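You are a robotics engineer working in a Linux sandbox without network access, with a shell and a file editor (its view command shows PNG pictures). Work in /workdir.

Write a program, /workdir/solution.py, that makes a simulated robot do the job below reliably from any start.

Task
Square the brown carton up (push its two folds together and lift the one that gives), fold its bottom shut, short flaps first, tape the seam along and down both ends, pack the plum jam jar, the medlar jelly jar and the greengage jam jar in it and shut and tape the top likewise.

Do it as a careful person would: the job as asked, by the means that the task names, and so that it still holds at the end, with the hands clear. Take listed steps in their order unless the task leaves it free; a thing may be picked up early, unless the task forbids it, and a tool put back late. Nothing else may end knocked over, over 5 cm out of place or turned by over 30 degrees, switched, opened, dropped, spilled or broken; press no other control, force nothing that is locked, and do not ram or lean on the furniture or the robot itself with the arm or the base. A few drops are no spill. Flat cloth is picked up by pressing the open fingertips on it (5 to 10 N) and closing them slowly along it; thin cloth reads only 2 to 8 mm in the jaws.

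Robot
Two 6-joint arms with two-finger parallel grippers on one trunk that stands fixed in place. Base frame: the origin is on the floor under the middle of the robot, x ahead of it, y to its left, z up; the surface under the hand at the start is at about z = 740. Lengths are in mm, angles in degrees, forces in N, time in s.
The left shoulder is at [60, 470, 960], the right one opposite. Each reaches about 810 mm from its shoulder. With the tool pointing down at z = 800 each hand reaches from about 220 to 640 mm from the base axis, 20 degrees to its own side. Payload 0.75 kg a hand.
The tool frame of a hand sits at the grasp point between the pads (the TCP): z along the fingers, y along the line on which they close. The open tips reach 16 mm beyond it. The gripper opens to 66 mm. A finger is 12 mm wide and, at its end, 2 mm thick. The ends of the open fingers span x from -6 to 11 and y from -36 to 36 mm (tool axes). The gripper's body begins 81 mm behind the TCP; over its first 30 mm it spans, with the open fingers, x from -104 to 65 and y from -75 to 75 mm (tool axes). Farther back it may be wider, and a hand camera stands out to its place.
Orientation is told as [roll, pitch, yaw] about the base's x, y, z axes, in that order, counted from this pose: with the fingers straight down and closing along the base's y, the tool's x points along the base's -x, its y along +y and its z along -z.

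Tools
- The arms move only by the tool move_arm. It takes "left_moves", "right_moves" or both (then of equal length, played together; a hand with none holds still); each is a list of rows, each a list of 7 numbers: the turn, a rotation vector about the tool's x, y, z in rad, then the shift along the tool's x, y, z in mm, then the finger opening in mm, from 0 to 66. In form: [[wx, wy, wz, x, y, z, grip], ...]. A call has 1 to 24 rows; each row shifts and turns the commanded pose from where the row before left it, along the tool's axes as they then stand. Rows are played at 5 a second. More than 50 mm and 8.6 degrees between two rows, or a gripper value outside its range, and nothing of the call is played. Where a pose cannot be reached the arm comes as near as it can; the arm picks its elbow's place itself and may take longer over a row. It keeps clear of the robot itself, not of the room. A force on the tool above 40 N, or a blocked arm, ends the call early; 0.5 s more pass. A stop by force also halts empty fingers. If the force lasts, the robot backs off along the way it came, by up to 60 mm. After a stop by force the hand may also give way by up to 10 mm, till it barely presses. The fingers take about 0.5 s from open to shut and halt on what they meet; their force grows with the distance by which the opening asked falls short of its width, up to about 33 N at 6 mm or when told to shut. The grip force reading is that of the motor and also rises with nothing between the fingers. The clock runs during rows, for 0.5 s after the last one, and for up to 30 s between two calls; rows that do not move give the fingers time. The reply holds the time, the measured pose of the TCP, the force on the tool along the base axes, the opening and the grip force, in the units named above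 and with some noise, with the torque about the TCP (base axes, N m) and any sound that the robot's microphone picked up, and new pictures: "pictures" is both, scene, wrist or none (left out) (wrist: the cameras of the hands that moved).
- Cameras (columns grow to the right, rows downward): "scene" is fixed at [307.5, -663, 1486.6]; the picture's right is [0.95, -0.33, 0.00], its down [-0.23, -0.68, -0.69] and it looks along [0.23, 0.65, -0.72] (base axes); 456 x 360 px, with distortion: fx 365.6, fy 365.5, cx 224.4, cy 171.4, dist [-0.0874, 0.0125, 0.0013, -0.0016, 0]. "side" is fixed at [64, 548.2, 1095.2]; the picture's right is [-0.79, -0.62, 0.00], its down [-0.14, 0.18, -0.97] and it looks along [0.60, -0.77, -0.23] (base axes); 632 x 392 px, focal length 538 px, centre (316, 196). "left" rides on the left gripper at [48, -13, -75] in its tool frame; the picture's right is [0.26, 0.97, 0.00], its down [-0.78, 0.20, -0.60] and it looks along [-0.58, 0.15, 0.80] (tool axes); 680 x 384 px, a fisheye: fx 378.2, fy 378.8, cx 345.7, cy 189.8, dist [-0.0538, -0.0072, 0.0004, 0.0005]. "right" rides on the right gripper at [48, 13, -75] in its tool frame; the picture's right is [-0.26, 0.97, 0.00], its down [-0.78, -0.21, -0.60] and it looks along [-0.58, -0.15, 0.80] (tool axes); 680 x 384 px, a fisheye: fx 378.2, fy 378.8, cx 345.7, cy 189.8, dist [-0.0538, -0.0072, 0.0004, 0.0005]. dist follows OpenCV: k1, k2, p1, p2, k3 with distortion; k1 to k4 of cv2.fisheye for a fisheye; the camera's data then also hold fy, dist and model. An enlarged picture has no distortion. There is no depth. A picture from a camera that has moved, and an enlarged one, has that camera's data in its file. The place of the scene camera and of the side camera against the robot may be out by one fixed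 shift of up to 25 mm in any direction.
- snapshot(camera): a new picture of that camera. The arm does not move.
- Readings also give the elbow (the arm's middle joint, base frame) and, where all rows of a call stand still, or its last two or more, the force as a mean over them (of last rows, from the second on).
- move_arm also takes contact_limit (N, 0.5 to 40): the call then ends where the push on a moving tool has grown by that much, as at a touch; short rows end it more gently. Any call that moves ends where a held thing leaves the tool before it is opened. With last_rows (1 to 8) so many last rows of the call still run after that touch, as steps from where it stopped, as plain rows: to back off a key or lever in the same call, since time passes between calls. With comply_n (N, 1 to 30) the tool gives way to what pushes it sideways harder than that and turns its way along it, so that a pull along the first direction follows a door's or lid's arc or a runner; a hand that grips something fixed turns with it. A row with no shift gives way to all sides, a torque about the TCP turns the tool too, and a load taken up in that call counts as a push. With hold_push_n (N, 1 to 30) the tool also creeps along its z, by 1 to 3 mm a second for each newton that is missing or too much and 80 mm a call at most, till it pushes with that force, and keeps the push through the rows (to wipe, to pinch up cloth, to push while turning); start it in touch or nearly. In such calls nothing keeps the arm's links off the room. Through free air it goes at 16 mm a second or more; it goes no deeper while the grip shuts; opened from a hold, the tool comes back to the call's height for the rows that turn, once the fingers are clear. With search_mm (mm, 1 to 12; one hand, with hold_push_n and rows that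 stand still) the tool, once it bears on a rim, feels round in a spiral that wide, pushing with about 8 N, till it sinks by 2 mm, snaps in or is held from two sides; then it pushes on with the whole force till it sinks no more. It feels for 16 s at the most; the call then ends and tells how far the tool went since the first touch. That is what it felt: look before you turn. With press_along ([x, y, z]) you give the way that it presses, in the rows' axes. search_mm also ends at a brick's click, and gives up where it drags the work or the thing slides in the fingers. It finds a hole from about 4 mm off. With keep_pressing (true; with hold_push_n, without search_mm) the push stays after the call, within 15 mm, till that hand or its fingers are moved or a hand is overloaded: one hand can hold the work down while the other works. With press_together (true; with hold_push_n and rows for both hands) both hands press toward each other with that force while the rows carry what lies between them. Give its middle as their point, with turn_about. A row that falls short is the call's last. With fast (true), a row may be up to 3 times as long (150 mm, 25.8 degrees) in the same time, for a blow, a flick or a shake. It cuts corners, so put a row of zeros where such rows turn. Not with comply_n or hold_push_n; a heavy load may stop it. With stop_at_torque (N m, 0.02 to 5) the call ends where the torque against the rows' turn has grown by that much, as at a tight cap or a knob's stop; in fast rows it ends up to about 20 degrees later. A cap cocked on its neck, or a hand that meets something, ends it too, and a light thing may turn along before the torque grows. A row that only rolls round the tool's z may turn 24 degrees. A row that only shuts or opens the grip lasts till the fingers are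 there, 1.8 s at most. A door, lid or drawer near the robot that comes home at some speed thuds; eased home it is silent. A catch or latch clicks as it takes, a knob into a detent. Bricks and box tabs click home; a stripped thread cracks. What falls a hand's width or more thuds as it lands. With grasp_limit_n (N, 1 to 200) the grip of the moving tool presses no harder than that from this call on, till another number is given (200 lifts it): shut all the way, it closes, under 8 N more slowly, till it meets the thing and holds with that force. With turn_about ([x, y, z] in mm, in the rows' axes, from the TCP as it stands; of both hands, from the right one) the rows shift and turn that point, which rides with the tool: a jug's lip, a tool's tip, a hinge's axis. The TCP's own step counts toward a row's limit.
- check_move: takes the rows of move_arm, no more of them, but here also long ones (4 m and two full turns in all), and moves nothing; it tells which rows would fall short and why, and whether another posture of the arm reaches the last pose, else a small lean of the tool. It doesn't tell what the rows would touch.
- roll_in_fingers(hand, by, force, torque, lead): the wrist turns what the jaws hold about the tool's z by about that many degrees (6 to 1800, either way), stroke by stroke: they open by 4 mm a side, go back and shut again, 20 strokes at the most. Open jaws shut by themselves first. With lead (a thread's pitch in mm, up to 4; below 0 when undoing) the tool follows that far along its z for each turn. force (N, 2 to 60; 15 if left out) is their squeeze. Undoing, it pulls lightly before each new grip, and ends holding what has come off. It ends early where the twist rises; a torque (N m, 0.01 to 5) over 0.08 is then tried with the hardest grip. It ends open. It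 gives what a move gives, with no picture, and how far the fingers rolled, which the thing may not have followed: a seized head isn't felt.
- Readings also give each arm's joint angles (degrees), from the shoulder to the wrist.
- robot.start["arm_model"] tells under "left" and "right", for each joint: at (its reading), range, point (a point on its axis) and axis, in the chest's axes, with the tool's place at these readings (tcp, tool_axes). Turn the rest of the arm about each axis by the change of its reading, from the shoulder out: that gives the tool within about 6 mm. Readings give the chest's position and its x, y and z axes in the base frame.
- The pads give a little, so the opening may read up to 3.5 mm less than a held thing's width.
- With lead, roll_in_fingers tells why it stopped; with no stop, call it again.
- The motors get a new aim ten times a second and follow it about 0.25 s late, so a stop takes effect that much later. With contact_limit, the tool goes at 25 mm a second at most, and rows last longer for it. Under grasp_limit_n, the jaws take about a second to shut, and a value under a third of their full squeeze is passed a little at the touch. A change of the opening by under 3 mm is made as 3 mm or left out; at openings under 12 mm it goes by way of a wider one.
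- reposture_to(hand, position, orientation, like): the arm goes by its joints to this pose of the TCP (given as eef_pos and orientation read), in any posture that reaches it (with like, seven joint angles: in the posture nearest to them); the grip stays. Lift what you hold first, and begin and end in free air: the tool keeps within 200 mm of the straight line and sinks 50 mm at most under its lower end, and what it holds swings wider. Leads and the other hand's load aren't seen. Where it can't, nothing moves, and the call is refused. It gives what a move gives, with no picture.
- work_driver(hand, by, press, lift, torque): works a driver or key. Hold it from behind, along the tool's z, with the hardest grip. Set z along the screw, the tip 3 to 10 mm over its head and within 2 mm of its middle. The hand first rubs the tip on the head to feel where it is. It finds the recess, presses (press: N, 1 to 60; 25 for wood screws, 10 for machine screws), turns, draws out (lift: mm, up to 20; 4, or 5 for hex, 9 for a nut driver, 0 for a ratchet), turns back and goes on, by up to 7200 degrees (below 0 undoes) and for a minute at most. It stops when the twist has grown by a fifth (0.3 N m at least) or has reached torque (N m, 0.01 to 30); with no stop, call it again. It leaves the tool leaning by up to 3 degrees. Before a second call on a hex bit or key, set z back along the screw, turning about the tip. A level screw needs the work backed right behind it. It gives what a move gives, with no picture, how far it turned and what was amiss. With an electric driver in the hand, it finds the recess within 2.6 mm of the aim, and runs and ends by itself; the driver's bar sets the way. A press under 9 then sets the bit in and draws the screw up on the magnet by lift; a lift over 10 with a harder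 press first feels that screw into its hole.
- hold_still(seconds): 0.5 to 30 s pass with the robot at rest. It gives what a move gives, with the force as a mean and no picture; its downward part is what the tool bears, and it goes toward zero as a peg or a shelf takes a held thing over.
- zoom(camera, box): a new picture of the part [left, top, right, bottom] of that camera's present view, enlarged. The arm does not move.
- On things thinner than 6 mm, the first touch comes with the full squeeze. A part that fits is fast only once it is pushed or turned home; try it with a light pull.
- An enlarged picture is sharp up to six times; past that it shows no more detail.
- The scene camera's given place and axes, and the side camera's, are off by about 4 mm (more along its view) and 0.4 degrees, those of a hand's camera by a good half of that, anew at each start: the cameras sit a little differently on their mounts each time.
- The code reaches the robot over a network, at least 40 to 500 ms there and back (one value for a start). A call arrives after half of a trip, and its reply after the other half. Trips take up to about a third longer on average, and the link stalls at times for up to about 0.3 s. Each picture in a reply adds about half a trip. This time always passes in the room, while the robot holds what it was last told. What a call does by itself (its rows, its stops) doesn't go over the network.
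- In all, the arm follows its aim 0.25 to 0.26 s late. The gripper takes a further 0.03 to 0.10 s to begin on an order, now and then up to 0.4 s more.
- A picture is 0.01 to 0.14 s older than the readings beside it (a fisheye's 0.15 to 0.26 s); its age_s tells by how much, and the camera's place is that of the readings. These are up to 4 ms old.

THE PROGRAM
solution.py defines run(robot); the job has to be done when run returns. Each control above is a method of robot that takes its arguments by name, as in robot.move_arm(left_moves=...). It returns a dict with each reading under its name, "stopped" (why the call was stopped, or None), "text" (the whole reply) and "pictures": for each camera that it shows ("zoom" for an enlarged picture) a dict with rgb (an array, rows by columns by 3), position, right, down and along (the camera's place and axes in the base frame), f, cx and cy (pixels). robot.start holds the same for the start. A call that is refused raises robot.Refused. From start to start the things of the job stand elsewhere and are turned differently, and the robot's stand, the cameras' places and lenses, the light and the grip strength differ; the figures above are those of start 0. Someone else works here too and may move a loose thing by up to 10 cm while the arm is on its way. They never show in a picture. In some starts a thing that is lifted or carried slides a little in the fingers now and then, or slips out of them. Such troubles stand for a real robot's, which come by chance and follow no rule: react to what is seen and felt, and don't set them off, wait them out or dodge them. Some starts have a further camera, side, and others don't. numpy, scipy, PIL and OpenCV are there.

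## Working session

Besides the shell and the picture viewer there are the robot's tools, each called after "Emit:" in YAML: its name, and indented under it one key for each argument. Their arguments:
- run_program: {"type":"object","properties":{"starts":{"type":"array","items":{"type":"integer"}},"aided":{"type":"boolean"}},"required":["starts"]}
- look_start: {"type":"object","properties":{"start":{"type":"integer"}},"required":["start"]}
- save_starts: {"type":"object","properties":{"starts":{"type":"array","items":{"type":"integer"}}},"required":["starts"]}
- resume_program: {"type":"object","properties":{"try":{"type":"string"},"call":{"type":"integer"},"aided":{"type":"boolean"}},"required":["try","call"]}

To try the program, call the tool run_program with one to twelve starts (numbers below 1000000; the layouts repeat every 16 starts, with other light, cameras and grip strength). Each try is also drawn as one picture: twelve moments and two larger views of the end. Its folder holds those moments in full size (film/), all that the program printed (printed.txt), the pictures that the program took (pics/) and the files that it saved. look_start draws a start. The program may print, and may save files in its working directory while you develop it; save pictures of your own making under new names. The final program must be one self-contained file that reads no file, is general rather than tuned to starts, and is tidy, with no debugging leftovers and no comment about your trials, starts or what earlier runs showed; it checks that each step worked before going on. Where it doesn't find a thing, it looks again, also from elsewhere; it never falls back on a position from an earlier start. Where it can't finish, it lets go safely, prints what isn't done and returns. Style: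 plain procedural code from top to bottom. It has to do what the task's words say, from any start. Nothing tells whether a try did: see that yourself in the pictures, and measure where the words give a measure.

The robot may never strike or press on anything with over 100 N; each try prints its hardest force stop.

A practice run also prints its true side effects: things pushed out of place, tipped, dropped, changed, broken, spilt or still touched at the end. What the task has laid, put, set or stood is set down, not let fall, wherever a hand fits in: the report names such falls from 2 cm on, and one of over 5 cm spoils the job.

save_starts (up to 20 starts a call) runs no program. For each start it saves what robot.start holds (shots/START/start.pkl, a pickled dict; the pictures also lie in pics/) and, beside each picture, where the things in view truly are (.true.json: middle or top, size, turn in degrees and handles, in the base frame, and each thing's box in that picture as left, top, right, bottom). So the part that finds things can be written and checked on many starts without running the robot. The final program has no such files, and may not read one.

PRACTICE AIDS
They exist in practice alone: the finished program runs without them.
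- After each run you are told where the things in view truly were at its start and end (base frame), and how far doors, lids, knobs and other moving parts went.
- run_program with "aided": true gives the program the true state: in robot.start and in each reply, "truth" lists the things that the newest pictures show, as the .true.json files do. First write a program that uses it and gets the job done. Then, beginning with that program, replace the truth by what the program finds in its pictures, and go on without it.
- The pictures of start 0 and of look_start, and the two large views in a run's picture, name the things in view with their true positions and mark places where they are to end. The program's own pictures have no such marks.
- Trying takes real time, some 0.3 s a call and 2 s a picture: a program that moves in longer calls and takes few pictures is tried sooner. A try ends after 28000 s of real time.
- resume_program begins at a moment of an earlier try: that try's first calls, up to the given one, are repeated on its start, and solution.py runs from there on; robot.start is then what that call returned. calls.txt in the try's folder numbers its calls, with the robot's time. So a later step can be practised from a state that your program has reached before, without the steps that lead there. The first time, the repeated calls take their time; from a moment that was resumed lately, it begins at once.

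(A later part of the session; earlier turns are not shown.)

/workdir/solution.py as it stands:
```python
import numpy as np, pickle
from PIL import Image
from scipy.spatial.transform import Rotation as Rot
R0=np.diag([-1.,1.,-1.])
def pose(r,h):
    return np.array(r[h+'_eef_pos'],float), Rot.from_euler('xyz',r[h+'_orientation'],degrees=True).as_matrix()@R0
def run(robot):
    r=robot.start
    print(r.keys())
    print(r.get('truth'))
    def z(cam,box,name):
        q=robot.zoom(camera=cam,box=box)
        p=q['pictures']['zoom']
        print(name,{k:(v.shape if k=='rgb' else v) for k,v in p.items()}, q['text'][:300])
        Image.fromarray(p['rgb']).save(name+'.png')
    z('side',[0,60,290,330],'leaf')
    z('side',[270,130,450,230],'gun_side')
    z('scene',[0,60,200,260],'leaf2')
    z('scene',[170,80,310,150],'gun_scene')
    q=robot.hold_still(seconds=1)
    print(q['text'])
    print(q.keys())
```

```bash
cd /workdir; ls -R runs/002_start12 | head -50; cat runs/002_start12/calls.txt; head -c 4000 runs/002_start12/printed.txt; python3 - <<'E'
from PIL import Image
d='runs/002_start12/'
M=Image.new('RGB',(1264,784))
for i,n in enumerate(['leaf','gun_side','leaf2','gun_scene']): M.paste(Image.open(d+n+'.png'),((i%2)*632,(i//2)*392))
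M.save('v/a.png')
E
```

```text
runs/002_start12:
calls.txt
film
film.png
gun_scene.png
gun_side.png
leaf.png
leaf2.png
pics
printed.txt
solution.py

runs/002_start12/film:
00_0s.png
01_0s.png
02_0s.png
03_0s.png
04_0s.png
05_0s.png
06_3s.png
07_3s.png
08_3s.png
09_3s.png
10_3s.png
11_3s.png

runs/002_start12/pics:
000_left.json
000_left.png
000_right.json
000_right.png
000_scene.json
000_scene.png
000_side.json
000_side.png
001_zoom.json
001_zoom.png
002_zoom.json
002_zoom.png
003_zoom.json
003_zoom.png
004_zoom.json
004_zoom.png
1 0.1 s zoom
2 0.4 s zoom
3 0.7 s zoom
4 1.0 s zoom
5 2.8 s hold_still
dict_keys(['stopped', 'text', 'time_s', 'left_eef_pos', 'left_orientation', 'left_ft_force', 'left_wrist_torque', 'left_gripper_width', 'left_grip_force', 'left_joint angles', 'left_elbow', 'right_eef_pos', 'right_orientation', 'right_ft_force', 'right_wrist_torque', 'right_gripper_width', 'right_grip_force', 'right_joint angles', 'right_elbow', 'chest position', 'chest axes', 'truth', 'pictures', 'arm_model'])
[{'name': 'brown carton', 'centre': [476.0, -116.0, 742.0], 'size': [200.0, 96.0, 4.0], 'yaw': -98.0, 'tilt': 0, 'foot_top_z': [740.0, 743.0]}, {'name': 'plum jam jar', 'centre': [483.0, 85.0, 772.0], 'size': [51.0, 51.0, 64.0], 'yaw': 6.0, 'tilt': 0, 'foot_top_z': [740.0, 804.0]}, {'name': 'brown carton inside', 'top': [435.0, -110.0, 813.0], 'size': [188.0, 128.0], 'yaw': -98.0}, {'name': 'medlar jelly jar', 'centre': [362.0, 207.0, 772.0], 'size': [51.0, 51.0, 64.0], 'yaw': -20.0, 'tilt': 0, 'foot_top_z': [740.0, 804.0]}, {'name': 'greengage jam jar', 'centre': [559.0, 124.0, 772.0], 'size': [51.0, 51.0, 64.0], 'yaw': -9.0, 'tilt': 0, 'foot_top_z': [740.0, 804.0]}, {'name': 'brown carton back bottom flap', 'centre': [373.0, -242.0, 751.0], 'handles': [[342.0, -270.0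, 751.0]], 'moves': 'turns', 'axis': [-0.14, -0.99, 0.0], 'pivot': [409.0, -247.0, 751.0], 'now': 0.0, 'shut_open': [90.0, 0.0]}, {'name': 'brown carton front bottom flap', 'centre': [393.0, -104.0, 742.0], 'handles': [[371.0, -68.0, 742.0]], 'moves': 'turns', 'axis': [0.14, 0.99, 0.0], 'pivot': [429.0, -109.0, 742.0], 'now': 0.0, 'shut_open': [90.0, 0.0]}, {'name': 'brown carton left bottom flap', 'centre': [401.0, -75.0, 748.0], 'handles': [[371.0, -93.0, 749.0]], 'moves': 'turns', 'axis': [-0.14, -0.99, 0.03], 'pivot': [437.0, -80.0, 748.0], 'now': 0.0, 'shut_open': [90.0, 0.0]}, {'name': 'brown carton back wall', 'centre': [456.0, -254.0, 751.0], 'moves': 'turns', 'axis': [-0.99, 0.14, 0.0], 'pivot': [442.0, -353.0, 749.0], 'now': 178.0, 'shut_open': [90.0, 0.0]}, {'name': 'brown carton left wall', 'centre': [481.0, -86.0, 748.0], 'moves': 'turns', 'axis': [-0.99, 0.14, 0.0], 'pivot': [471.0, -155.0, 749.0], 'now': 2.0, 'shut_open': [90.0, 0.0]}, {'name': 'brown carton back top flap', 'centre': [539.0, -266.0, 751.0], 'handles': [[566.0, -270.0, 751.0]], 'moves': 'turns', 'axis': [0.14, 0.99, 0.0], 'pivot': [504.0, -261.0, 751.0], 'now': 0.0, 'shut_open': [90.0, 0.0]}, {'name': 'brown carton left top flap', 'centre': [560.0, -97.0, 748.0], 'handles': [[587.0, -101.0, 748.0]], 'moves': 'turns', 'axis': [0.14, 0.99, -0.03], 'pivot': [524.0, -92.0, 748.0], 'now': 0.0, 'shut_open': [90.0, 0.0]}, {'name': 'brown carton front top flap', 'centre': [559.0, -128.0, 742.0], 'handles': [[586.0, -132.0, 742.0]], 'moves': 'turns', 'axis': [-0.14, -0.99, 0.0], 'pivot': [524.0, -123.0, 742.0], 'now': 0.0, 'shut_open': [90.0, 0.0]}, {'name': 'red tape gun', 'centre': [495.0, -454.0, 769.0], 'size': [307.0, 125.0, 58.0], 'yaw': 33.0, 'tilt': 0, 'foot_top_z': [740.0, 798.0], 'handles':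 [[426.0, -519.0, 769.0]]}]
leaf {'position': array([ 277.6,  663.7, 1133. ]), 'right': array([-0.9608, -0.2773,  0.    ]), 'down': array([-0.0984,  0.341 , -0.9349]), 'along': array([ 0.2592, -0.8982, -0.3549]), 'f': 701.0, 'cx': 458.8, 'cy': 197.5, 'age_s': 0.083, 'rgb': (392, 632, 3)} 1.45 times; it has an f, cx and cy of its own
gun_side {'position': array([ 277.6,  663.7, 1133. ]), 'right': array([-0.9608, -0.2773,  0.    ]), 'down': array([-0.0984,  0.341 , -0.9349]), 'along': array([ 0.2592, -0.8982, -0.3549]), 'f': 1695.2, 'cx': 161.5, 'cy': 252.2, 'age_s': 0.06, 'rgb': (392, 632, 3)} 3.51 times; it has an f, cx and cy of its own
leaf2 {'position': array([ 348.1, 1197.2, 1779.4]), 'right': array([-0.9951, -0.0991,  0.    ]), 'down': array([-0.0593,  0.5952, -0.8014]), 'along': array([ 0.0795, -0.7975, -0.5981]), 'f': 805.1, 'cx': 438.3, 'cy': 200.8, 'age_s': 0.085, 'rgb': (360, 456, 3)} 1.76 times; it has an f, cx and cy of its own
gun_scene {'position': array([ 348.1, 1197.2, 1779
```

View /workdir/v/a.png

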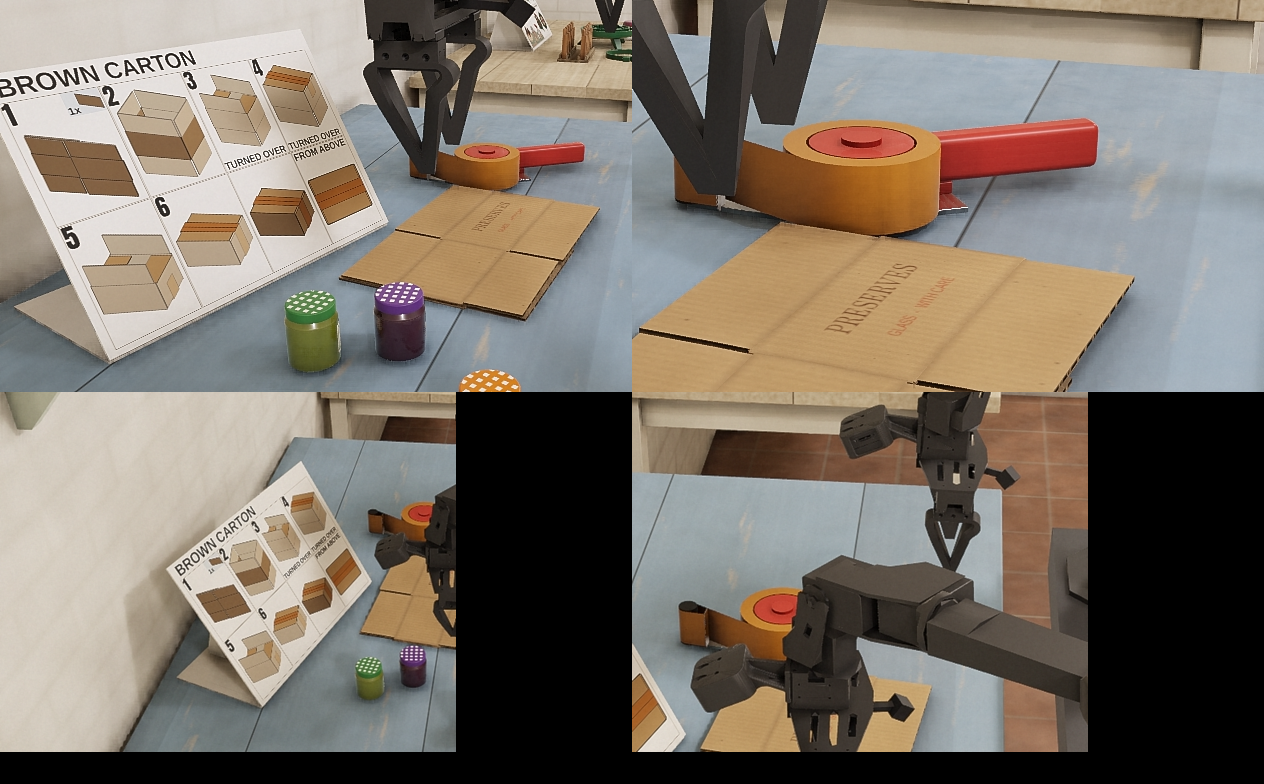

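```bash
cd /workdir; mkdir -p dev; cat > dev/lib0.py <<'E'
import numpy as np, pickle, json, cv2
from PIL import Image
from scipy.spatial.transform import Rotation as Rot
np.set_printoptions(precision=1,suppress=True,linewidth=200)
R0=np.diag([-1.,1.,-1.])
A=lambda *a: np.array(a,float)
def unit(v): v=np.asarray(v,float); return v/np.linalg.norm(v)
def rv(v): return Rot.from_rotvec(v).as_matrix()
def rot(ax,deg): return rv(unit(ax)*np.radians(deg))
def logR(R): return Rot.from_matrix(R).as_rotvec()
def rpy(r,p,y): return Rot.from_euler('xyz',[r,p,y],degrees=True).as_matrix()@R0
def frame(z,y):
    z=unit(z); y=unit(np.asarray(y,float)-z*np.dot(y,z)); return np.column_stack([np.cross(y,z),y,z])
def pose(r,h):
    return np.array(r[h+'_eef_pos'],float), rpy(*r[h+'_orientation'])
class S: pass
def init(robot):
    S.robot=robot; S.r=robot.start; S.n=0
    S.cmd={h:pose(S.r,h) for h in('left','right')}
    S.grip={h:float(np.clip(S.r[h+'_gripper_width'],0,66)) for h in('left','right')}
    S.truth={}
    note(S.r)
def note(r):
    if 'time_s' in r: S.r=r
    for t in r.get('truth') or []: S.truth[t['name']]=t
    return r
def rows_to(p0,R0_,p1,R1,n,g0,g1):
    w=logR(R0_.T@R1)/n; out=[]; R=R0_
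    for i in range(n):
        out.append(list(w)+list(R.T@(p1-p0)/n)+[g1]); R=R@rv(w)
    return out
def path(moves,step=30,turn=6,**kw):
    """moves: list of dict hand->(p,R,grip) waypoints"""
    hands=sorted({h for m in moves for h in m})
    rows={h:[] for h in hands}; track={h:[] for h in hands}
    cur={h:S.cmd[h] for h in hands}; g=dict(S.grip)
    for m in moves:
        n=1; tg={}
        for h in hands:
            t=m.get(h,(None,None,None)); t=tuple(t)+(None,)*(3-len(t))
            p=cur[h][0] if t[0] is None else np.asarray(t[0],float); R=cur[h][1] if t[1] is None else t[1]
            if t[2] is not None: g[h]=t[2]
            tg[h]=(p,R)
            n=max(n,int(np.ceil(np.linalg.norm(p-cur[h][0])/step-1e-6)),int(np.ceil(np.degrees(np.linalg.norm(logR(cur[h][1].T@R)))/turn-1e-6)))
        for h in hands:
            rows[h]+=rows_to(*cur[h],*tg[h],n,g[h],g[h]); cur[h]=tg[h]
    N=len(rows[hands[0]])
    for i in range(0,N,24):
        r=note(S.robot.move_arm(**{h+'_moves':[[float(x) for x in q] for q in rows[h][i:i+24]] for h in hands},**kw))
        if r['stopped']:
            print('STOPPED',r['stopped'])
            for h in hands: S.cmd[h]=pose(r,h); S.grip[h]=g[h]
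            return r
    for h in hands: S.cmd[h]=cur[h]; S.grip[h]=g[h]
    return r
def go(h,p=None,R=None,g=None,**kw): return path([{h:(p,R,g)}],**kw)
def rep(h,tag=''):
    p,R=pose(S.r,h); c,Rc=S.cmd[h]
    print(f"{tag} t={S.r['time_s']} {h} p={p} err={p-c} rerr={np.degrees(logR(R@Rc.T))} F={np.array(S.r[h+'_ft_force'])} w={S.r[h+'_gripper_width']} q={np.array(S.r[h+'_joint angles'])}")
def snap(cam,name=None):
    r=note(S.robot.snapshot(camera=cam)); p=r['pictures'][cam]
    if name: Image.fromarray(p['rgb']).save(name+'.png'); pickle.dump((p,{k:v for k,v in S.r.items() if k!='pictures'},dict(S.truth)),open(name+'.pkl','wb'))
    return p
def zoom(cam,box,name=None):
    r=note(S.robot.zoom(camera=cam,box=[int(b) for b in box])); p=r['pictures']['zoom']
    if name: Image.fromarray(p['rgb']).save(name+'.png'); pickle.dump((p,{k:v for k,v in S.r.items() if k!='pictures'},dict(S.truth)),open(name+'.pkl','wb'))
    return p
def project(c,P):
    P=np.atleast_2d(P)-c['position']; X=np.stack([P@c['right'],P@c['down'],P@c['along']],-1)
    fx=c['f']; fy=c.get('fy',fx); m=c.get('model')
    if m=='fisheye':
        r=np.hypot(X[:,0],X[:,1])+1e-9; th=np.arctan2(r,X[:,2]); k=c['dist']; t2=th*th
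        d=th*(1+t2*(k[0]+t2*(k[1]+t2*(k[2]+t2*k[3])))); x=X[:,0]/r*d; y=X[:,1]/r*d
    else:
        x=X[:,0]/X[:,2]; y=X[:,1]/X[:,2]
        if m=='radial':
            k1,k2,p1,p2,k3=c['dist']; r2=x*x+y*y; s=1+r2*(k1+r2*(k2+r2*k3))
            x,y=x*s+2*p1*x*y+p2*(r2+2*x*x), y*s+p1*(r2+2*y*y)+2*p2*x*y
    return np.stack([fx*x+c['cx'],fy*y+c['cy']],-1)
def zoom_at(cam,P,rad,name):
    c=S.robot.start['pictures'][cam] if cam in S.robot.start.get('pictures',{}) and cam in('scene','side') else S.cams[cam]
    u=project(c,P)[0]; d=np.linalg.norm(np.asarray(P)-c['position']); k=c['f']*rad/d; H,W=c['rgb'].shape[:2]
    return zoom(cam,[max(0,u[0]-k*W/H),max(0,u[1]-k),min(W,u[0]+k*W/H),min(H,u[1]+k)],name)
E
cat > dev/e1.py <<'E'
def run(robot):
    init(robot); rep('right')
    for i in range(3): go('right'); rep('right','zero')
    go('left',A(300,300,1050)); rep('left')
    g=A(495,-454,769)
    cam=A(48,13,-75); al=unit([-0.58,-0.15,0.80])
    def look(target,direction,dist,up,name):
        d=unit(direction)
        # tool frame with camera axis along d, tool x roughly 'up'
        a=al; b=unit(np.cross(a,[1,0,0])); T=np.column_stack([a,b,np.cross(a,b)])
        b2=unit(np.cross(d,up)); W=np.column_stack([d,b2,np.cross(d,b2)])
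        R=W@T.T; p=target-d*dist-R@cam
        go('right',p,R); rep('right',name); snap('right',name)
    look(g,[0,0,-1],300,[-1,0,0],'a')
    nose=A(600,-400,770)
    look(nose,[0.0,0,-1],200,[-1,0,0],'b')
    zoom('right',[190,60,500,300],'bz')
    look(nose,[0.5,-0.5,-0.7],220,[-1,0,0],'c')
    zoom('right',[190,60,500,300],'cz')
    look(g,[0.0,0,-1],300,[-1,0,0],'d')
    look(nose,[0.2,0.7,-0.7],220,[-1,0,0],'e')
    zoom('right',[190,60,500,300],'ez')
    print(S.r['text'])
E
cat dev/lib0.py dev/e1.py > solution.py
cat > dev/mont.py <<'E'
import sys,glob
from PIL import Image, ImageDraw
# usage: mont.py cols scale files...
cols=int(sys.argv[1]); sc=float(sys.argv[2]); fs=sys.argv[3:]
ims=[Image.open(f).convert('RGB') for f in fs]
ims=[i.resize((int(i.width*sc),int(i.height*sc)),Image.LANCZOS) for i in ims]
w=max(i.width for i in ims); h=max(i.height for i in ims)
M=Image.new('RGB',(w*cols,h*((len(ims)+cols-1)//cols)))
for k,i in enumerate(ims):
    d=ImageDraw.Draw(i); t=fs[k].split('/')[-1][:-4]; d.rectangle([0,0,6*len(t)+4,12],fill='black'); d.text((2,0),t,fill='yellow'); M.paste(i,((k%cols)*w,(k//cols)*h))
M.save('/workdir/v/a.png')
E
```

```text
(no output)
```

Emit:
run_program:
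  starts: [12]

```text
start 12: the program ran to its end; ended at 18 s after 17 calls; force stops 0; side effects: none; picture: runs/003_start12/film.png
truly, at the start (base frame, mm): brown carton middle [476.0, -116.0, 742.0], turned -98.0 degrees; plum jam jar middle [483.0, 85.0, 772.0], turned 6.0 degrees; brown carton inside top [435.0, -110.0, 813.0], turned -98.0 degrees; medlar jelly jar middle [362.0, 207.0, 772.0], turned -20.0 degrees; greengage jam jar middle [559.0, 124.0, 772.0], turned -9.0 degrees; brown carton back bottom flap middle [373.0, -242.0, 751.0], turned to 0.0 degrees (shut 90.0, open 0.0); brown carton front bottom flap middle [393.0, -104.0, 742.0], turned to 0.0 degrees (shut 90.0, open 0.0); brown carton left bottom flap middle [401.0, -75.0, 748.0], turned to 0.0 degrees (shut 90.0, open 0.0); brown carton back wall middle [456.0, -254.0, 751.0], turned to 178.0 degrees (shut 90.0, open 0.0); brown carton left wall middle [481.0, -86.0, 748.0], turned to 2.0 degrees (shut 90.0, open 0.0); brown carton back top flap middle [539.0, -266.0, 751.0], turned to 0.0 degrees (shut 90.0, open 0.0); brown carton left top flap middle [560.0, -97.0, 748.0], turned to 0.0 degrees (shut 90.0, open 0.0); brown carton front top flap middle [559.0, -128.0, 742.0], turned to 0.0 degrees (shut 90.0, open 0.0); red tape gun middle [495.0, -454.0, 769.0], turned 33.0 degrees
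truly, at the end (base frame, mm): brown carton middle [476.0, -116.0, 742.0], turned -98.0 degrees; plum jam jar middle [483.0, 85.0, 772.0], turned 6.0 degrees; brown carton inside top [435.0, -110.0, 813.0], turned -98.0 degrees; medlar jelly jar middle [362.0, 207.0, 772.0], turned -20.0 degrees; greengage jam jar middle [559.0, 124.0, 772.0], turned -9.0 degrees; red tape gun middle [495.0, -454.0, 769.0], turned 33.0 degrees; brown carton right wall middle [452.0, -284.0, 744.0], turned to 2.0 degrees (shut 90.0, open 0.0); brown carton back top flap middle [539.0, -266.0, 751.0], turned to 0.0 degrees (shut 90.0, open 0.0); brown carton back wall middle [456.0, -254.0, 751.0], turned to 178.0 degrees (shut 90.0, open 0.0); brown carton right bottom flap middle [373.0, -273.0, 744.0], turned to -0.0 degrees (shut 90.0, open 0.0); brown carton back bottom flap middle [373.0, -242.0, 751.0], turned to 0.0 degrees (shut 90.0, open 0.0); brown carton front top flap middle [559.0, -128.0, 742.0], turned to 0.0 degrees (shut 90.0, open 0.0)
truly, parts that move: brown carton back bottom flap turns from 90 (shut) to 0 (open) degrees: 0 at the start, 0 to 0 on the way, 0 at the end; brown carton front bottom flap turns from 90 (shut) to 0 (open) degrees: 0 at the start, 0 to 0 on the way, 0 at the end; brown carton left bottom flap turns from 90 (shut) to 0 (open) degrees: 0 at the start, 0 to 0 on the way, 0 at the end; brown carton back wall turns from 90 (shut) to 0 (open) degrees: 178 at the start, 178 to 178 on the way, 178 at the end; brown carton left wall turns from 90 (shut) to 0 (open) degrees: 2 at the start, 2 to 2 on the way, 2 at the end; brown carton back top flap turns from 90 (shut) to 0 (open) degrees: 0 at the start, 0 to 0 on the way, 0 at the end; brown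 carton left top flap turns from 90 (shut) to 0 (open) degrees: 0 at the start, 0 to 0 on the way, 0 at the end; brown carton front top flap turns from 90 (shut) to 0 (open) degrees: 0 at the start, 0 to 0 on the way, 0 at the end
 t=0.0 right p=[ 317.  -155.6 1050.9] err=[0. 0. 0.] rerr=[0. 0. 0.] F=[ 0.2 -0.2 -0.2] w=66.1 q=[50.7  9.7  0.  79.4  0.  91.8 50.5]
zero t=0.8 right p=[ 317.4 -155.2 1050.5] err=[ 0.4  0.4 -0.4] rerr=[ 0.1 -0.1 -0. ] F=[1.7 3.2 1.8] w=66.1 q=[50.7  9.7  0.  79.5  0.  91.6 50.5]
zero t=1.6 right p=[ 317.4 -155.2 1050.5] err=[ 0.4  0.4 -0.4] rerr=[ 0.1 -0.1 -0. ] F=[1.4 2.2 1.1] w=66.1 q=[50.7  9.7  0.  79.5  0.  91.6 50.5]
zero t=2.5 right p=[ 317.3 -155.3 1050.4] err=[ 0.3  0.3 -0.5] rerr=[ 0.1 -0.1 -0. ] F=[2.2 1.4 1.6] w=66.1 q=[50.7  9.6  0.  79.5  0.  91.6 50.5]
 t=4.1 left p=[ 304.4  298.7 1049.4] err=[ 4.4 -1.3 -0.6] rerr=[-0.2 -0.1  0. ] F=[ 2.7 -2.4  1.4] w=66.1 q=[ 35.  -11.    0.  104.2   0.   87.4  34.7]
a t=7.2 right p=[ 491.5 -451.5  976.7] err=[ 1.6  1.5 -2.5] rerr=[ 0.9  0.1 -0.2] F=[-8.5  1.9 -1.3] w=66.1 q=[ -2.2  42.3   0.   48.9  12.3 124.2   4.7]
b t=8.6 right p=[ 512.2 -439.6  954.1] err=[-82.7 -40.6  73.9] rerr=[ 0.6  0.1 -0.1] F=[-10.2   0.9  -2. ] w=66.1 q=[ -0.8  49.5   0.   39.9  13.2 125.8   6.8]
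c t=11.6 right p=[ 447.7 -373.7  927. ] err=[-82.5 -38.5  68.1] rerr=[ 0.7  0.8 -0.1] F=[ 6.   1.9 -0.7] w=66.1 q=[ 23.5  21.7   0.   89.5 -19.4  85.1  30. ]
d t=14.6 right p=[ 405.3 -496.5 1052.4] err=[-84.6 -43.5  73.2] rerr=[ 0.4 -0.5 -0.2] F=[-6.2  0.6 -1.7] w=66.1 q=[ -8.   20.8   0.   70.4   7.7 124.6  -2.3]
e t=17.2 right p=[ 485.7 -527.   932.3] err=[-83.5 -38.2  72.1] rerr=[ 0.5  0.1 -0.1] F=[-6.6  3.4  0.4] w=66.1 q=[-22.6  47.4   0.   59.6  39.6 119.5 -25.9]
time_s: 17.2
left_eef_pos: [302.7, 300.4, 1049.6]
left_orientation: [0.4, 0.6, -0.2]
left_ft_force: [2.2, -2.0, -0.1]
left_wrist_torque: [-0.02, -0.03, 0.03]
left_gripper_width: 66.1
left_grip_force: 0.1
left_joint angles: [34.9, -11.3, 0.0, 104.5, 0.0, 87.6, 34.7]
left_elbow: [60.0, 470.0, 1266.1]
right_eef_pos: [485.7, -527.0, 932.3]
right_orientation: [58.7, 16.7, 17.6]
right_ft_force: [-6.6, 3.4, 0.4]
right_wrist_torque: [-0.11, -0.02, -0.03]
right_gripper_width: 66.1
right_grip_force: 0.1
right_joint angles: [-22.6, 47.4, 0.0, 59.6, 39.6, 119.5, -25.9]
right_elbow: [301.3, -570.1, 1119.0]
right joints allow a turn about the tool's z of: [200.0, -140.0]
chest position: [-0.0, 0.1, 959.9]
chest axes: [[1.0, 0.0, 0.0], [0.0, 1.0, 0.0], [0.0, 0.0, 1.0]]
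```

```bash
cd /workdir/runs/003_start12; python3 ../../dev/mont.py 2 1 a.png b.png c.png e.png; ls
```

```text
a.pkl
a.png
b.pkl
b.png
bz.pkl
bz.png
c.pkl
c.png
calls.txt
cz.pkl
cz.png
d.pkl
d.png
e.pkl
e.png
ez.pkl
ez.png
film
film.png
pics
printed.txt
solution.py
```

View /workdir/v/a.png

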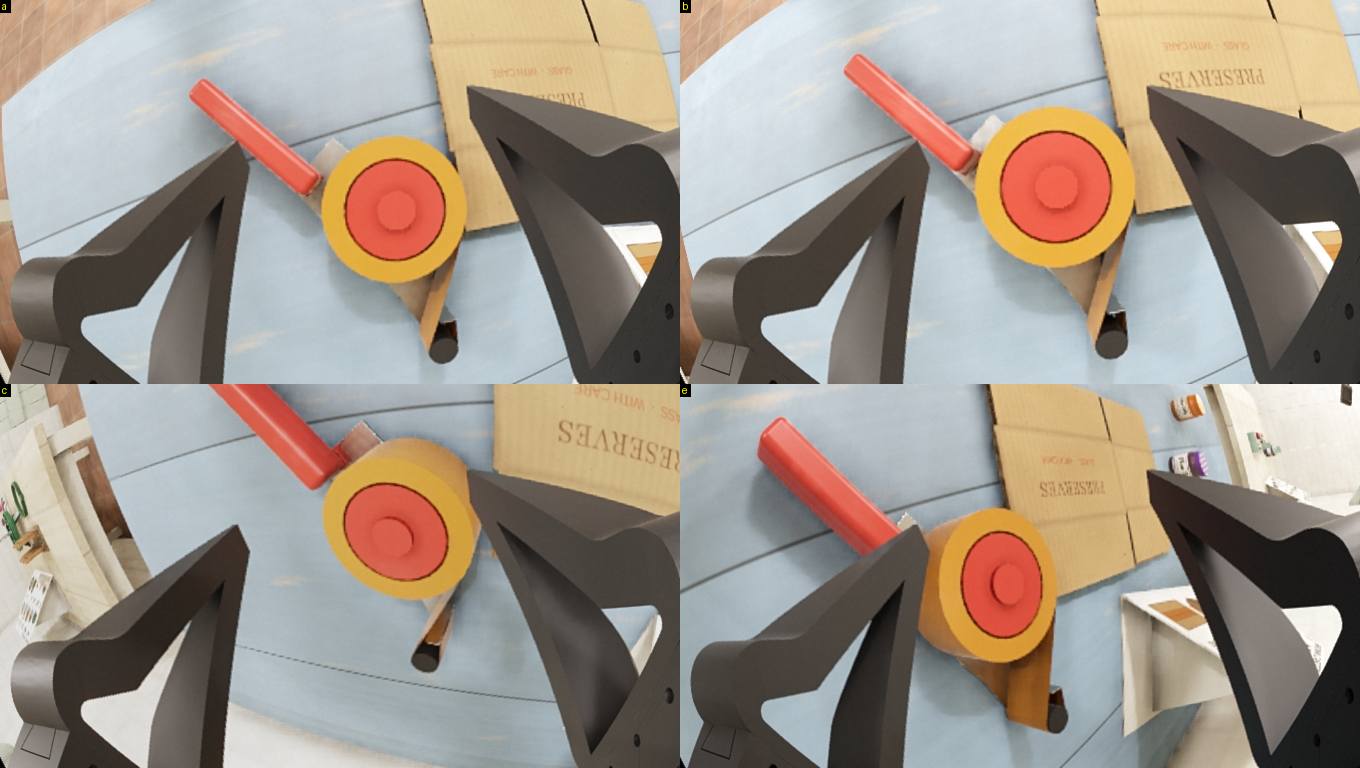

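```bash
cd /workdir; cat >> dev/lib0.py <<'E'
SH={'left':A(60,470,960),'right':A(60,-470,960)}; SG={'left':-1,'right':1}
LO=A(-175,-104,2,-175,-105,-175); HI=A(175,70,178,175,126,175)
RT=np.array([[0,0,1.],[0,1,0],[-1,0,0]])
L1=np.hypot(300,60); OF=np.degrees(np.arctan2(60,300)); L2=300.; L3=199.8
def Rx(d): c,s=np.cos(np.radians(d)),np.sin(np.radians(d)); return np.array([[1,0,0],[0,c,-s],[0,s,c]])
def Ry(d): c,s=np.cos(np.radians(d)),np.sin(np.radians(d)); return np.array([[c,0,s],[0,1,0],[-s,0,c]])
def Rz(d): c,s=np.cos(np.radians(d)),np.sin(np.radians(d)); return np.array([[c,-s,0],[s,c,0],[0,0,1]])
def joints(r,h): return np.array(r[h+'_joint angles'],float)[[0,1,3,4,5,6]]
def fk(h,q,full=False):
    s=SG[h]; R=Rz(s*q[0]); e=SH[h]+R@Ry(q[1])@A(60,0,300)
    R=R@Ry(q[1]+q[2]-90); w=e+R[:,0]*L2
    R=R@Rx(s*q[3])@Ry(q[4])@Rx(s*q[5]); p=w+R[:,0]*L3
    return (p,R@RT,e,w) if full else (p,R@RT)
def ik(h,p,R,near=None):
    """returns q, margin(deg; <0 infeasible)"""
    s=SG[h]; w=p-R[:,2]*L3-SH[h]; q1=np.degrees(np.arctan2(w[1],w[0])); r=np.hypot(w[0],w[1]); d=np.linalg.norm(w)
    over=max(0,d-(L1+L2-1)); d=min(d,L1+L2-1)
    a=np.degrees(np.arccos((L1*L1+d*d-L2*L2)/(2*L1*d))); b=np.degrees(np.arccos((L1*L1+L2*L2-d*d)/(2*L1*L2)))
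    q2=np.degrees(np.arctan2(r,w[2]))-a-OF; q3=180-b+OF
    M=(Rz(q1)@Ry(q2+q3-90)).T@R@RT.T
    best=None
    for sg in(1,-1):
        q5=sg*np.degrees(np.arccos(np.clip(M[0,0],-1,1)))
        q4=np.degrees(np.arctan2(sg*M[1,0],-sg*M[2,0])); q6=np.degrees(np.arctan2(sg*M[0,1],sg*M[0,2]))
        q=A(s*q1,q2,q3,s*q4,q5,s*q6); m=min(np.min(q-LO),np.min(HI-q),q3-OF-8)-over
        c=-m if near is None else np.abs(q-near).max()
        if near is None: c=abs(q4)
        if best is None or c<best[0]: best=(c,q,m)
    return best[1],best[2]
CAM={'right':(A(48,13,-75),unit([-0.58,-0.15,0.80])),'left':(A(48,-13,-75),unit([-0.58,0.15,0.80]))}
def look_pose(h,target,direction,dist):
    d=unit(direction); cam,al=CAM[h]; best=None
    b=unit(np.cross(al,[1,0,0])); T=np.column_stack([al,b,np.cross(al,b)])
    b2=unit(np.cross(d,[.31,.2,.1])); W=np.column_stack([d,b2,np.cross(d,b2)])
    for a in range(0,360,10):
        R=rot(d,a)@W@T.T; p=target-d*dist-R@cam; q,m=ik(h,p,R)
        sc=min(m,15)-0.02*np.abs(q-joints(S.r,h)).sum()-max(0,830-p[2])
        if best is None or sc>best[0]: best=(sc,p,R,q,m)
    return best[1:]
def jgo(h,q,g=None,**kw):
    q0=ik(h,*S.cmd[h],near=joints(S.r,h))[0]; n=int(np.abs(q-q0).max()/4)+1
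    return path([{h:fk(h,q0+(q-q0)*(i+1)/n)+(g,)} for i in range(n)],step=45,turn=8,**kw)
E
cat > dev/e1.py <<'E'
def run(robot):
    init(robot)
    for h in('left','right'):
        p,R=fk(h,joints(S.r,h)); p1,R1=pose(S.r,h); print(p-p1,np.degrees(logR(R@R1.T)),ik(h,p1,R1))
    def look(h,target,direction,dist,name,rad):
        p,R,q,m=look_pose(h,target,direction,dist)
        if m<1: print('unreach',name,m,q); return
        jgo(h,q); rep(h,name); c=snap(h,name); S.cams={h:c}; zoom_at(h,target,rad,name+'z')
    nose=A(615,-405,770)
    go('left',A(320,200,880),rpy(0,0,0),66); 
    for i,yaw in enumerate([-14,-104]):
        go('left',A(330,250,880),rpy(0,0,yaw),66 if i==0 else 66); zoom_at('side',A(330,250,960),130,'g%d'%i)
    go('left',g=0); go('left'); zoom_at('side',A(330,250,960),130,'g2')
    go('left',A(300,300,1050),rpy(0,0,0),66)
    look('right',nose,[0.15,0,-1],170,'a',60)
    look('right',nose,[0.5,0.6,-0.5],200,'b',60)
    look('right',nose,[0.3,-0.7,-0.6],200,'c',60)
    look('right',nose,[0.0,-0.7,-0.7],200,'d',60)
E
cat dev/lib0.py dev/e1.py > solution.py
```

```text
(no output)
```

Emit:
run_program:
  starts: [12]

```text
start 12: the program ran to its end; ended at 34 s after 22 calls; force stops 0; side effects: none; picture: runs/004_start12/film.png
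truly, at the start (base frame, mm): brown carton middle [476.0, -116.0, 742.0], turned -98.0 degrees; plum jam jar middle [483.0, 85.0, 772.0], turned 6.0 degrees; brown carton inside top [435.0, -110.0, 813.0], turned -98.0 degrees; medlar jelly jar middle [362.0, 207.0, 772.0], turned -20.0 degrees; greengage jam jar middle [559.0, 124.0, 772.0], turned -9.0 degrees; brown carton back bottom flap middle [373.0, -242.0, 751.0], turned to 0.0 degrees (shut 90.0, open 0.0); brown carton front bottom flap middle [393.0, -104.0, 742.0], turned to 0.0 degrees (shut 90.0, open 0.0); brown carton left bottom flap middle [401.0, -75.0, 748.0], turned to 0.0 degrees (shut 90.0, open 0.0); brown carton back wall middle [456.0, -254.0, 751.0], turned to 178.0 degrees (shut 90.0, open 0.0); brown carton left wall middle [481.0, -86.0, 748.0], turned to 2.0 degrees (shut 90.0, open 0.0); brown carton back top flap middle [539.0, -266.0, 751.0], turned to 0.0 degrees (shut 90.0, open 0.0); brown carton left top flap middle [560.0, -97.0, 748.0], turned to 0.0 degrees (shut 90.0, open 0.0); brown carton front top flap middle [559.0, -128.0, 742.0], turned to 0.0 degrees (shut 90.0, open 0.0); red tape gun middle [495.0, -454.0, 769.0], turned 33.0 degrees
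truly, at the end (base frame, mm): brown carton middle [470.0, -100.0, 742.0], turned -95.0 degrees; plum jam jar middle [483.0, 85.0, 772.0], turned 6.0 degrees; brown carton inside top [428.0, -96.0, 814.0], turned -95.0 degrees; medlar jelly jar middle [362.0, 207.0, 772.0], turned -20.0 degrees; greengage jam jar middle [559.0, 124.0, 772.0], turned -9.0 degrees; brown carton back top flap middle [541.0, -246.0, 751.0], turned to 0.0 degrees (shut 90.0, open 0.0); red tape gun middle [480.0, -423.0, 769.0], turned 33.0 degrees; brown carton back wall middle [458.0, -239.0, 751.0], turned to 178.0 degrees (shut 90.0, open 0.0); brown carton front top flap middle [553.0, -107.0, 742.0], turned to 0.0 degrees (shut 90.0, open 0.0); brown carton left top flap middle [552.0, -77.0, 748.0], turned to 0.0 degrees (shut 90.0, open 0.0); brown carton back bottom flap middle [374.0, -232.0, 751.0], turned to 0.0 degrees (shut 90.0, open 0.0); brown carton left wall middle [473.0, -70.0, 748.0], turned to 2.0 degrees (shut 90.0, open 0.0); leaflet middle [769.0, -42.0, 873.0], turned -109.0 degrees; brown carton front bottom flap middle [386.0, -92.0, 742.0], turned to 0.0 degrees (shut 90.0, open 0.0); brown carton left bottom flap middle [393.0, -63.0, 748.0], turned to 0.0 degrees (shut 90.0, open 0.0)
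truly, parts that move: brown carton back bottom flap turns from 90 (shut) to 0 (open) degrees: 0 at the start, 0 to 0 on the way, 0 at the end; brown carton front bottom flap turns from 90 (shut) to 0 (open) degrees: 0 at the start, 0 to 0 on the way, 0 at the end; brown carton left bottom flap turns from 90 (shut) to 0 (open) degrees: 0 at the start, 0 to 0 on the way, 0 at the end; brown carton back wall turns from 90 (shut) to 0 (open) degrees: 178 at the start, 178 to 178 on the way, 178 at the end; brown carton left wall turns from 90 (shut) to 0 (open) degrees: 2 at the start, 2 to 2 on the way, 2 at the end; brown carton back top flap turns from 90 (shut) to 0 (open) degrees: 0 at the start, 0 to 0 on the way, 0 at the end; brown carton left top flap turns from 90 (shut) to 0 (open) degrees: 0 at the start, 0 to 0 on the way, 0 at the end; brown carton front top flap turns from 90 (shut) to 0 (open) degrees: 0 at the start, 0 to 0 on the way, 0 at the end
[ 0.4  0.2 -0. ] [-0.  0.  0.] (array([36.6, 13.8, 82.2, -0. , 84.8, 36.4]), np.float64(41.24107692957689))
[ 0.5  0.2 -0.4] [ 0.   0.1 -0. ] (array([50.8,  9.6, 79.5, -0.1, 91.8, 50.6]), np.float64(34.21493721134473))
a t=17.9 right p=[ 598.9 -399.   846.6] err=[-3.3  0.9 -2.5] rerr=[0.4 0.6 0.1] F=[-7.1  0.4  1.6] w=66.1 q=[-5.4 45.2  0.  69.3 40.3 70.3 47.7]
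b t=23.6 right p=[ 555.6 -458.4  838.1] err=[ 4.2 14.8  9.2] rerr=[ 1.5 -0.8  0.8] F=[-2.1  2.4  9.9] w=64.6 q=[-18.7  55.    0.   68.1  58.5  93.  -33.1]
c t=30.6 right p=[ 574.8 -321.6  828.6] err=[-3.2  1.9 -5.8] rerr=[0.7 1.2 0.3] F=[-5.4 -1.5 -0.9] w=66.1 q=[ 21.6  53.3   0.   50.8 -15.   86.1  64.4]
d t=33.9 right p=[ 612.3 -321.5  842.3] err=[-2.6  1.9 -1.9] rerr=[0.1 0.7 0.2] F=[-2.1 -0.2  1. ] w=66.1 q=[18.  53.4  0.  46.4 -8.6 80.5 98.4]
```

```bash
cd /workdir/runs/004_start12; python3 ../../dev/mont.py 2 1 az.png bz.png cz.png dz.png g0.png g1.png
```

```text
(no output)
```

View /workdir/v/a.png

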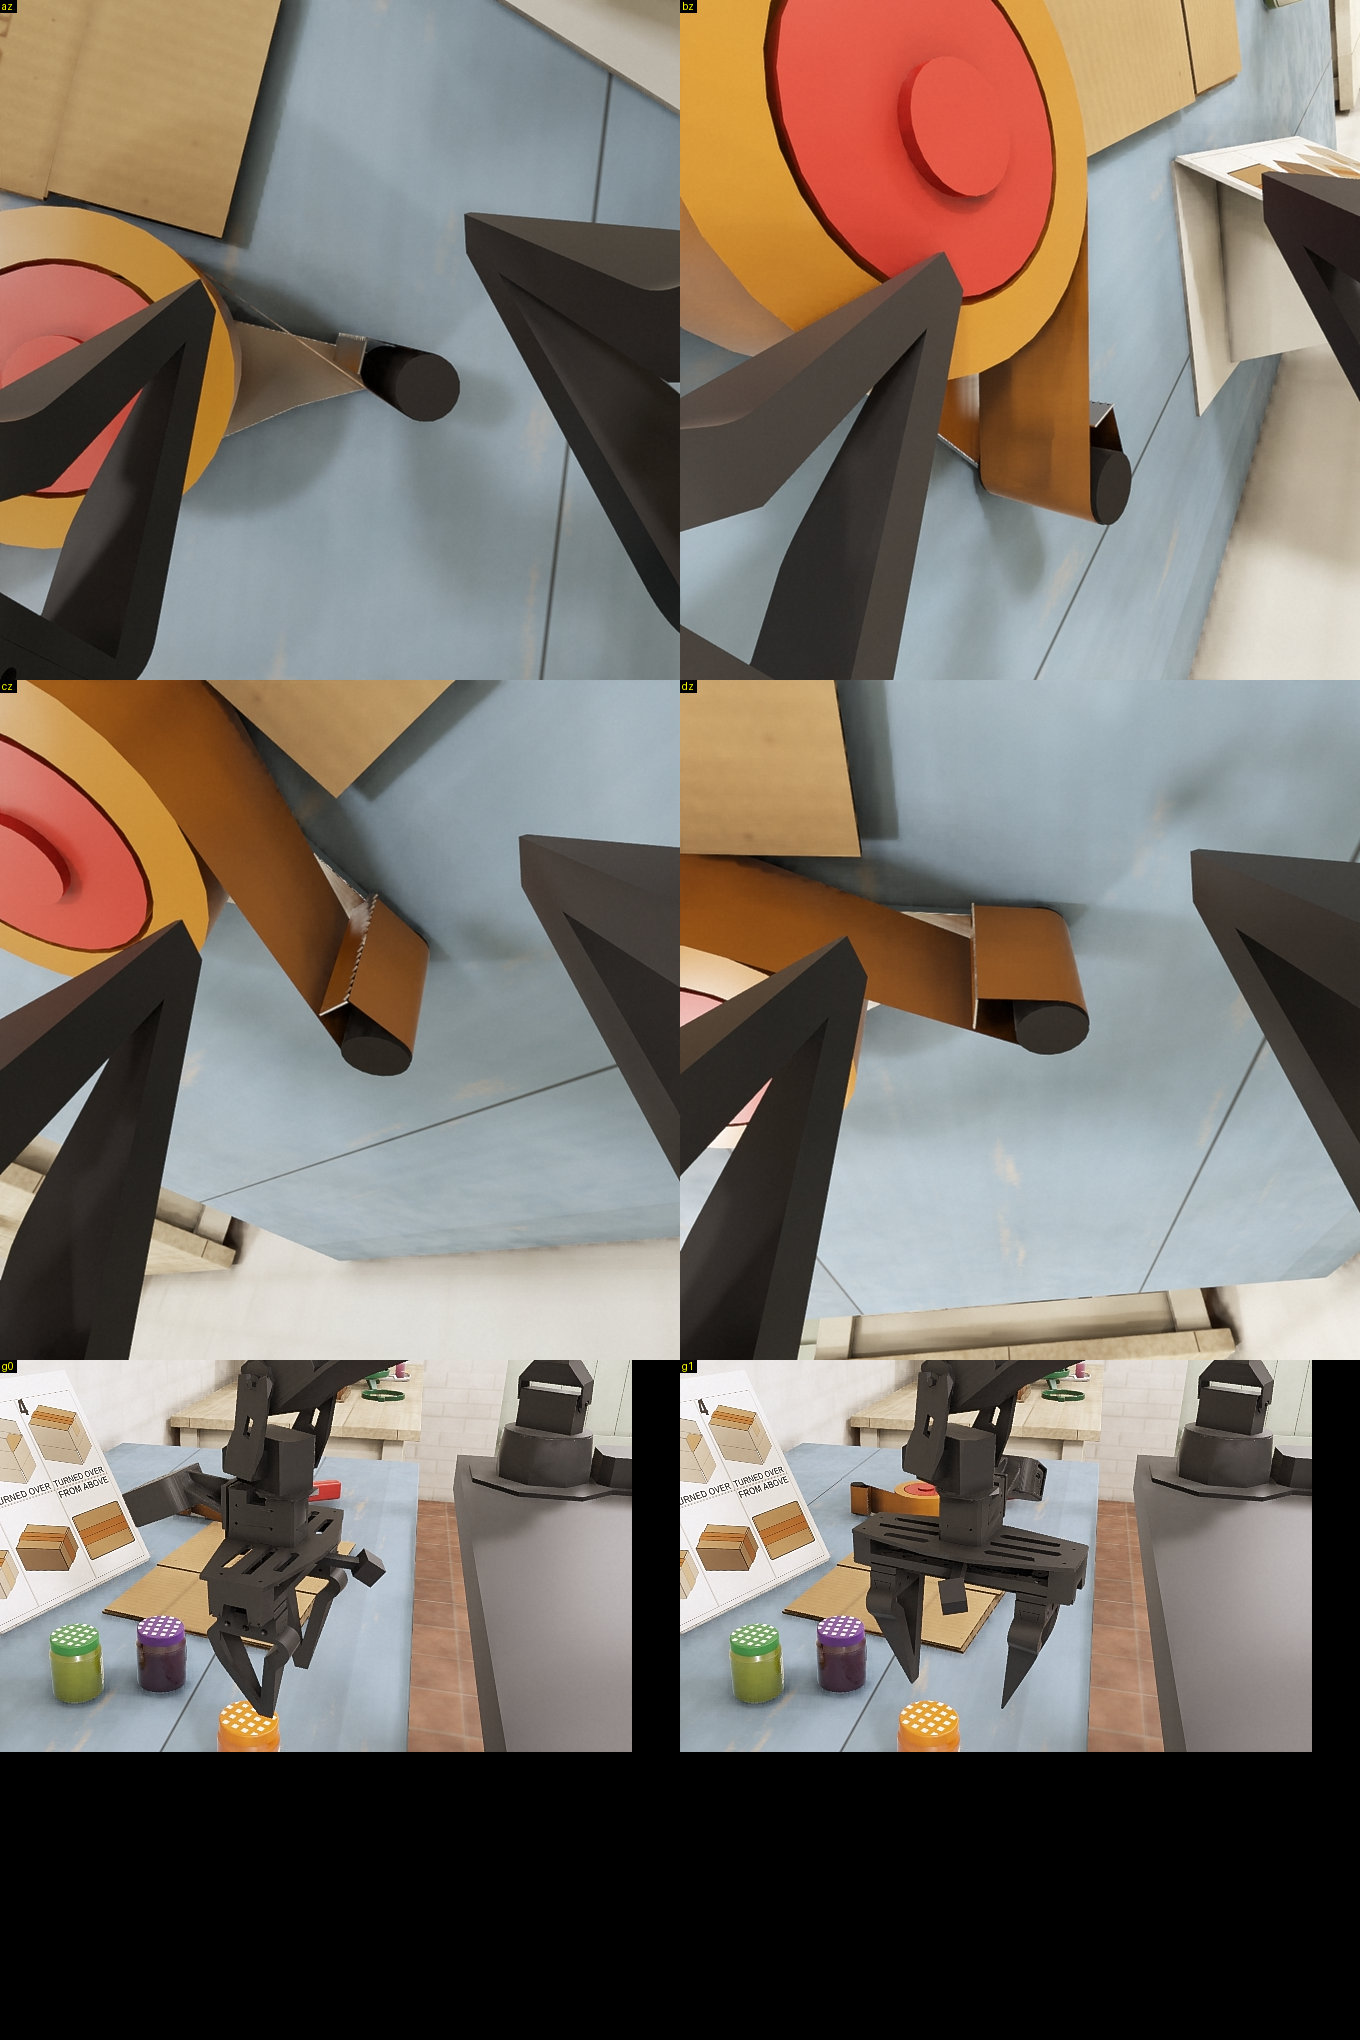

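```bash
cd /workdir; cat > dev/ortho.py <<'E'
import sys; sys.path.insert(0,'/workdir/dev')
from lib0 import *
def ortho(c,x0,x1,y0,y1,z,res):
    xs=np.arange(x1,x0,-res); ys=np.arange(y1,y0,-res)
    X,Y=np.meshgrid(xs,ys,indexing='ij'); P=np.stack([X,Y,np.full_like(X,z)],-1).reshape(-1,3)
    u=project(c,P).astype(np.float32); u[(P-c['position'])@c['along']<50]=-9
    return cv2.remap(c['rgb'],u[:,0].reshape(X.shape),u[:,1].reshape(X.shape),cv2.INTER_LINEAR)
def ray(c,uv):
    uv=np.atleast_2d(np.array(uv,float)); K=np.array([[c['f'],0,c['cx']],[0,c.get('fy',c['f']),c['cy']],[0,0,1]])
    if c.get('model')=='fisheye': x=cv2.fisheye.undistortPoints(uv[None],K,np.array(c['dist']))[0]
    else: x=cv2.undistortPoints(uv[:,None],K,np.array(c.get('dist',np.zeros(5))))[:,0]
    return x[:,:1]*c['right']+x[:,1:]*c['down']+c['along']
def onplane(c,uv,z):
    d=ray(c,uv); return c['position']+d*((z-c['position'][2])/d[:,2])[:,None]
E
python3 - <<'E'
import sys; sys.path.insert(0,'/workdir/dev')
from ortho import *
ims=[]
for s in range(16):
    d=pickle.load(open(f'shots/{s}/start.pkl','rb'))['pictures']
    im=ortho(d['scene'],50,900,-750,550,740.,3.)
    im2=ortho(d['side'],50,900,-750,550,740.,3.)
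    m=(im.max(2)<75)&(im2.max(2)>75); im[m]=im2[m]
    for x in range(100,900,100): cv2.line(im,(0,int((900-x)/3)),(500,int((900-x)/3)),(255,0,0) if x==400 else (90,90,90),1)
    for y in range(-700,550,100): cv2.line(im,(int((550-y)/3),0),(int((550-y)/3),400),(255,0,0) if y==0 else (90,90,90),1)
    cv2.putText(im,str(s),(5,20),0,.7,(255,255,0),2); ims.append(im)
M=np.vstack([np.hstack(ims[i*4:i*4+4]) for i in range(4)]); Image.fromarray(M).save('v/a.png')
c=pickle.load(open('runs/003_start12/a.pkl','rb'))[0]
a=ortho(c,330,680,-620,-300,796.,.5); b=ortho(c,330,680,-620,-300,783.,.5); e=ortho(c,330,680,-620,-300,742.,.5)
Image.fromarray(np.hstack([a,e])).save('v/b.png')
E
```

```text
(no output)
```

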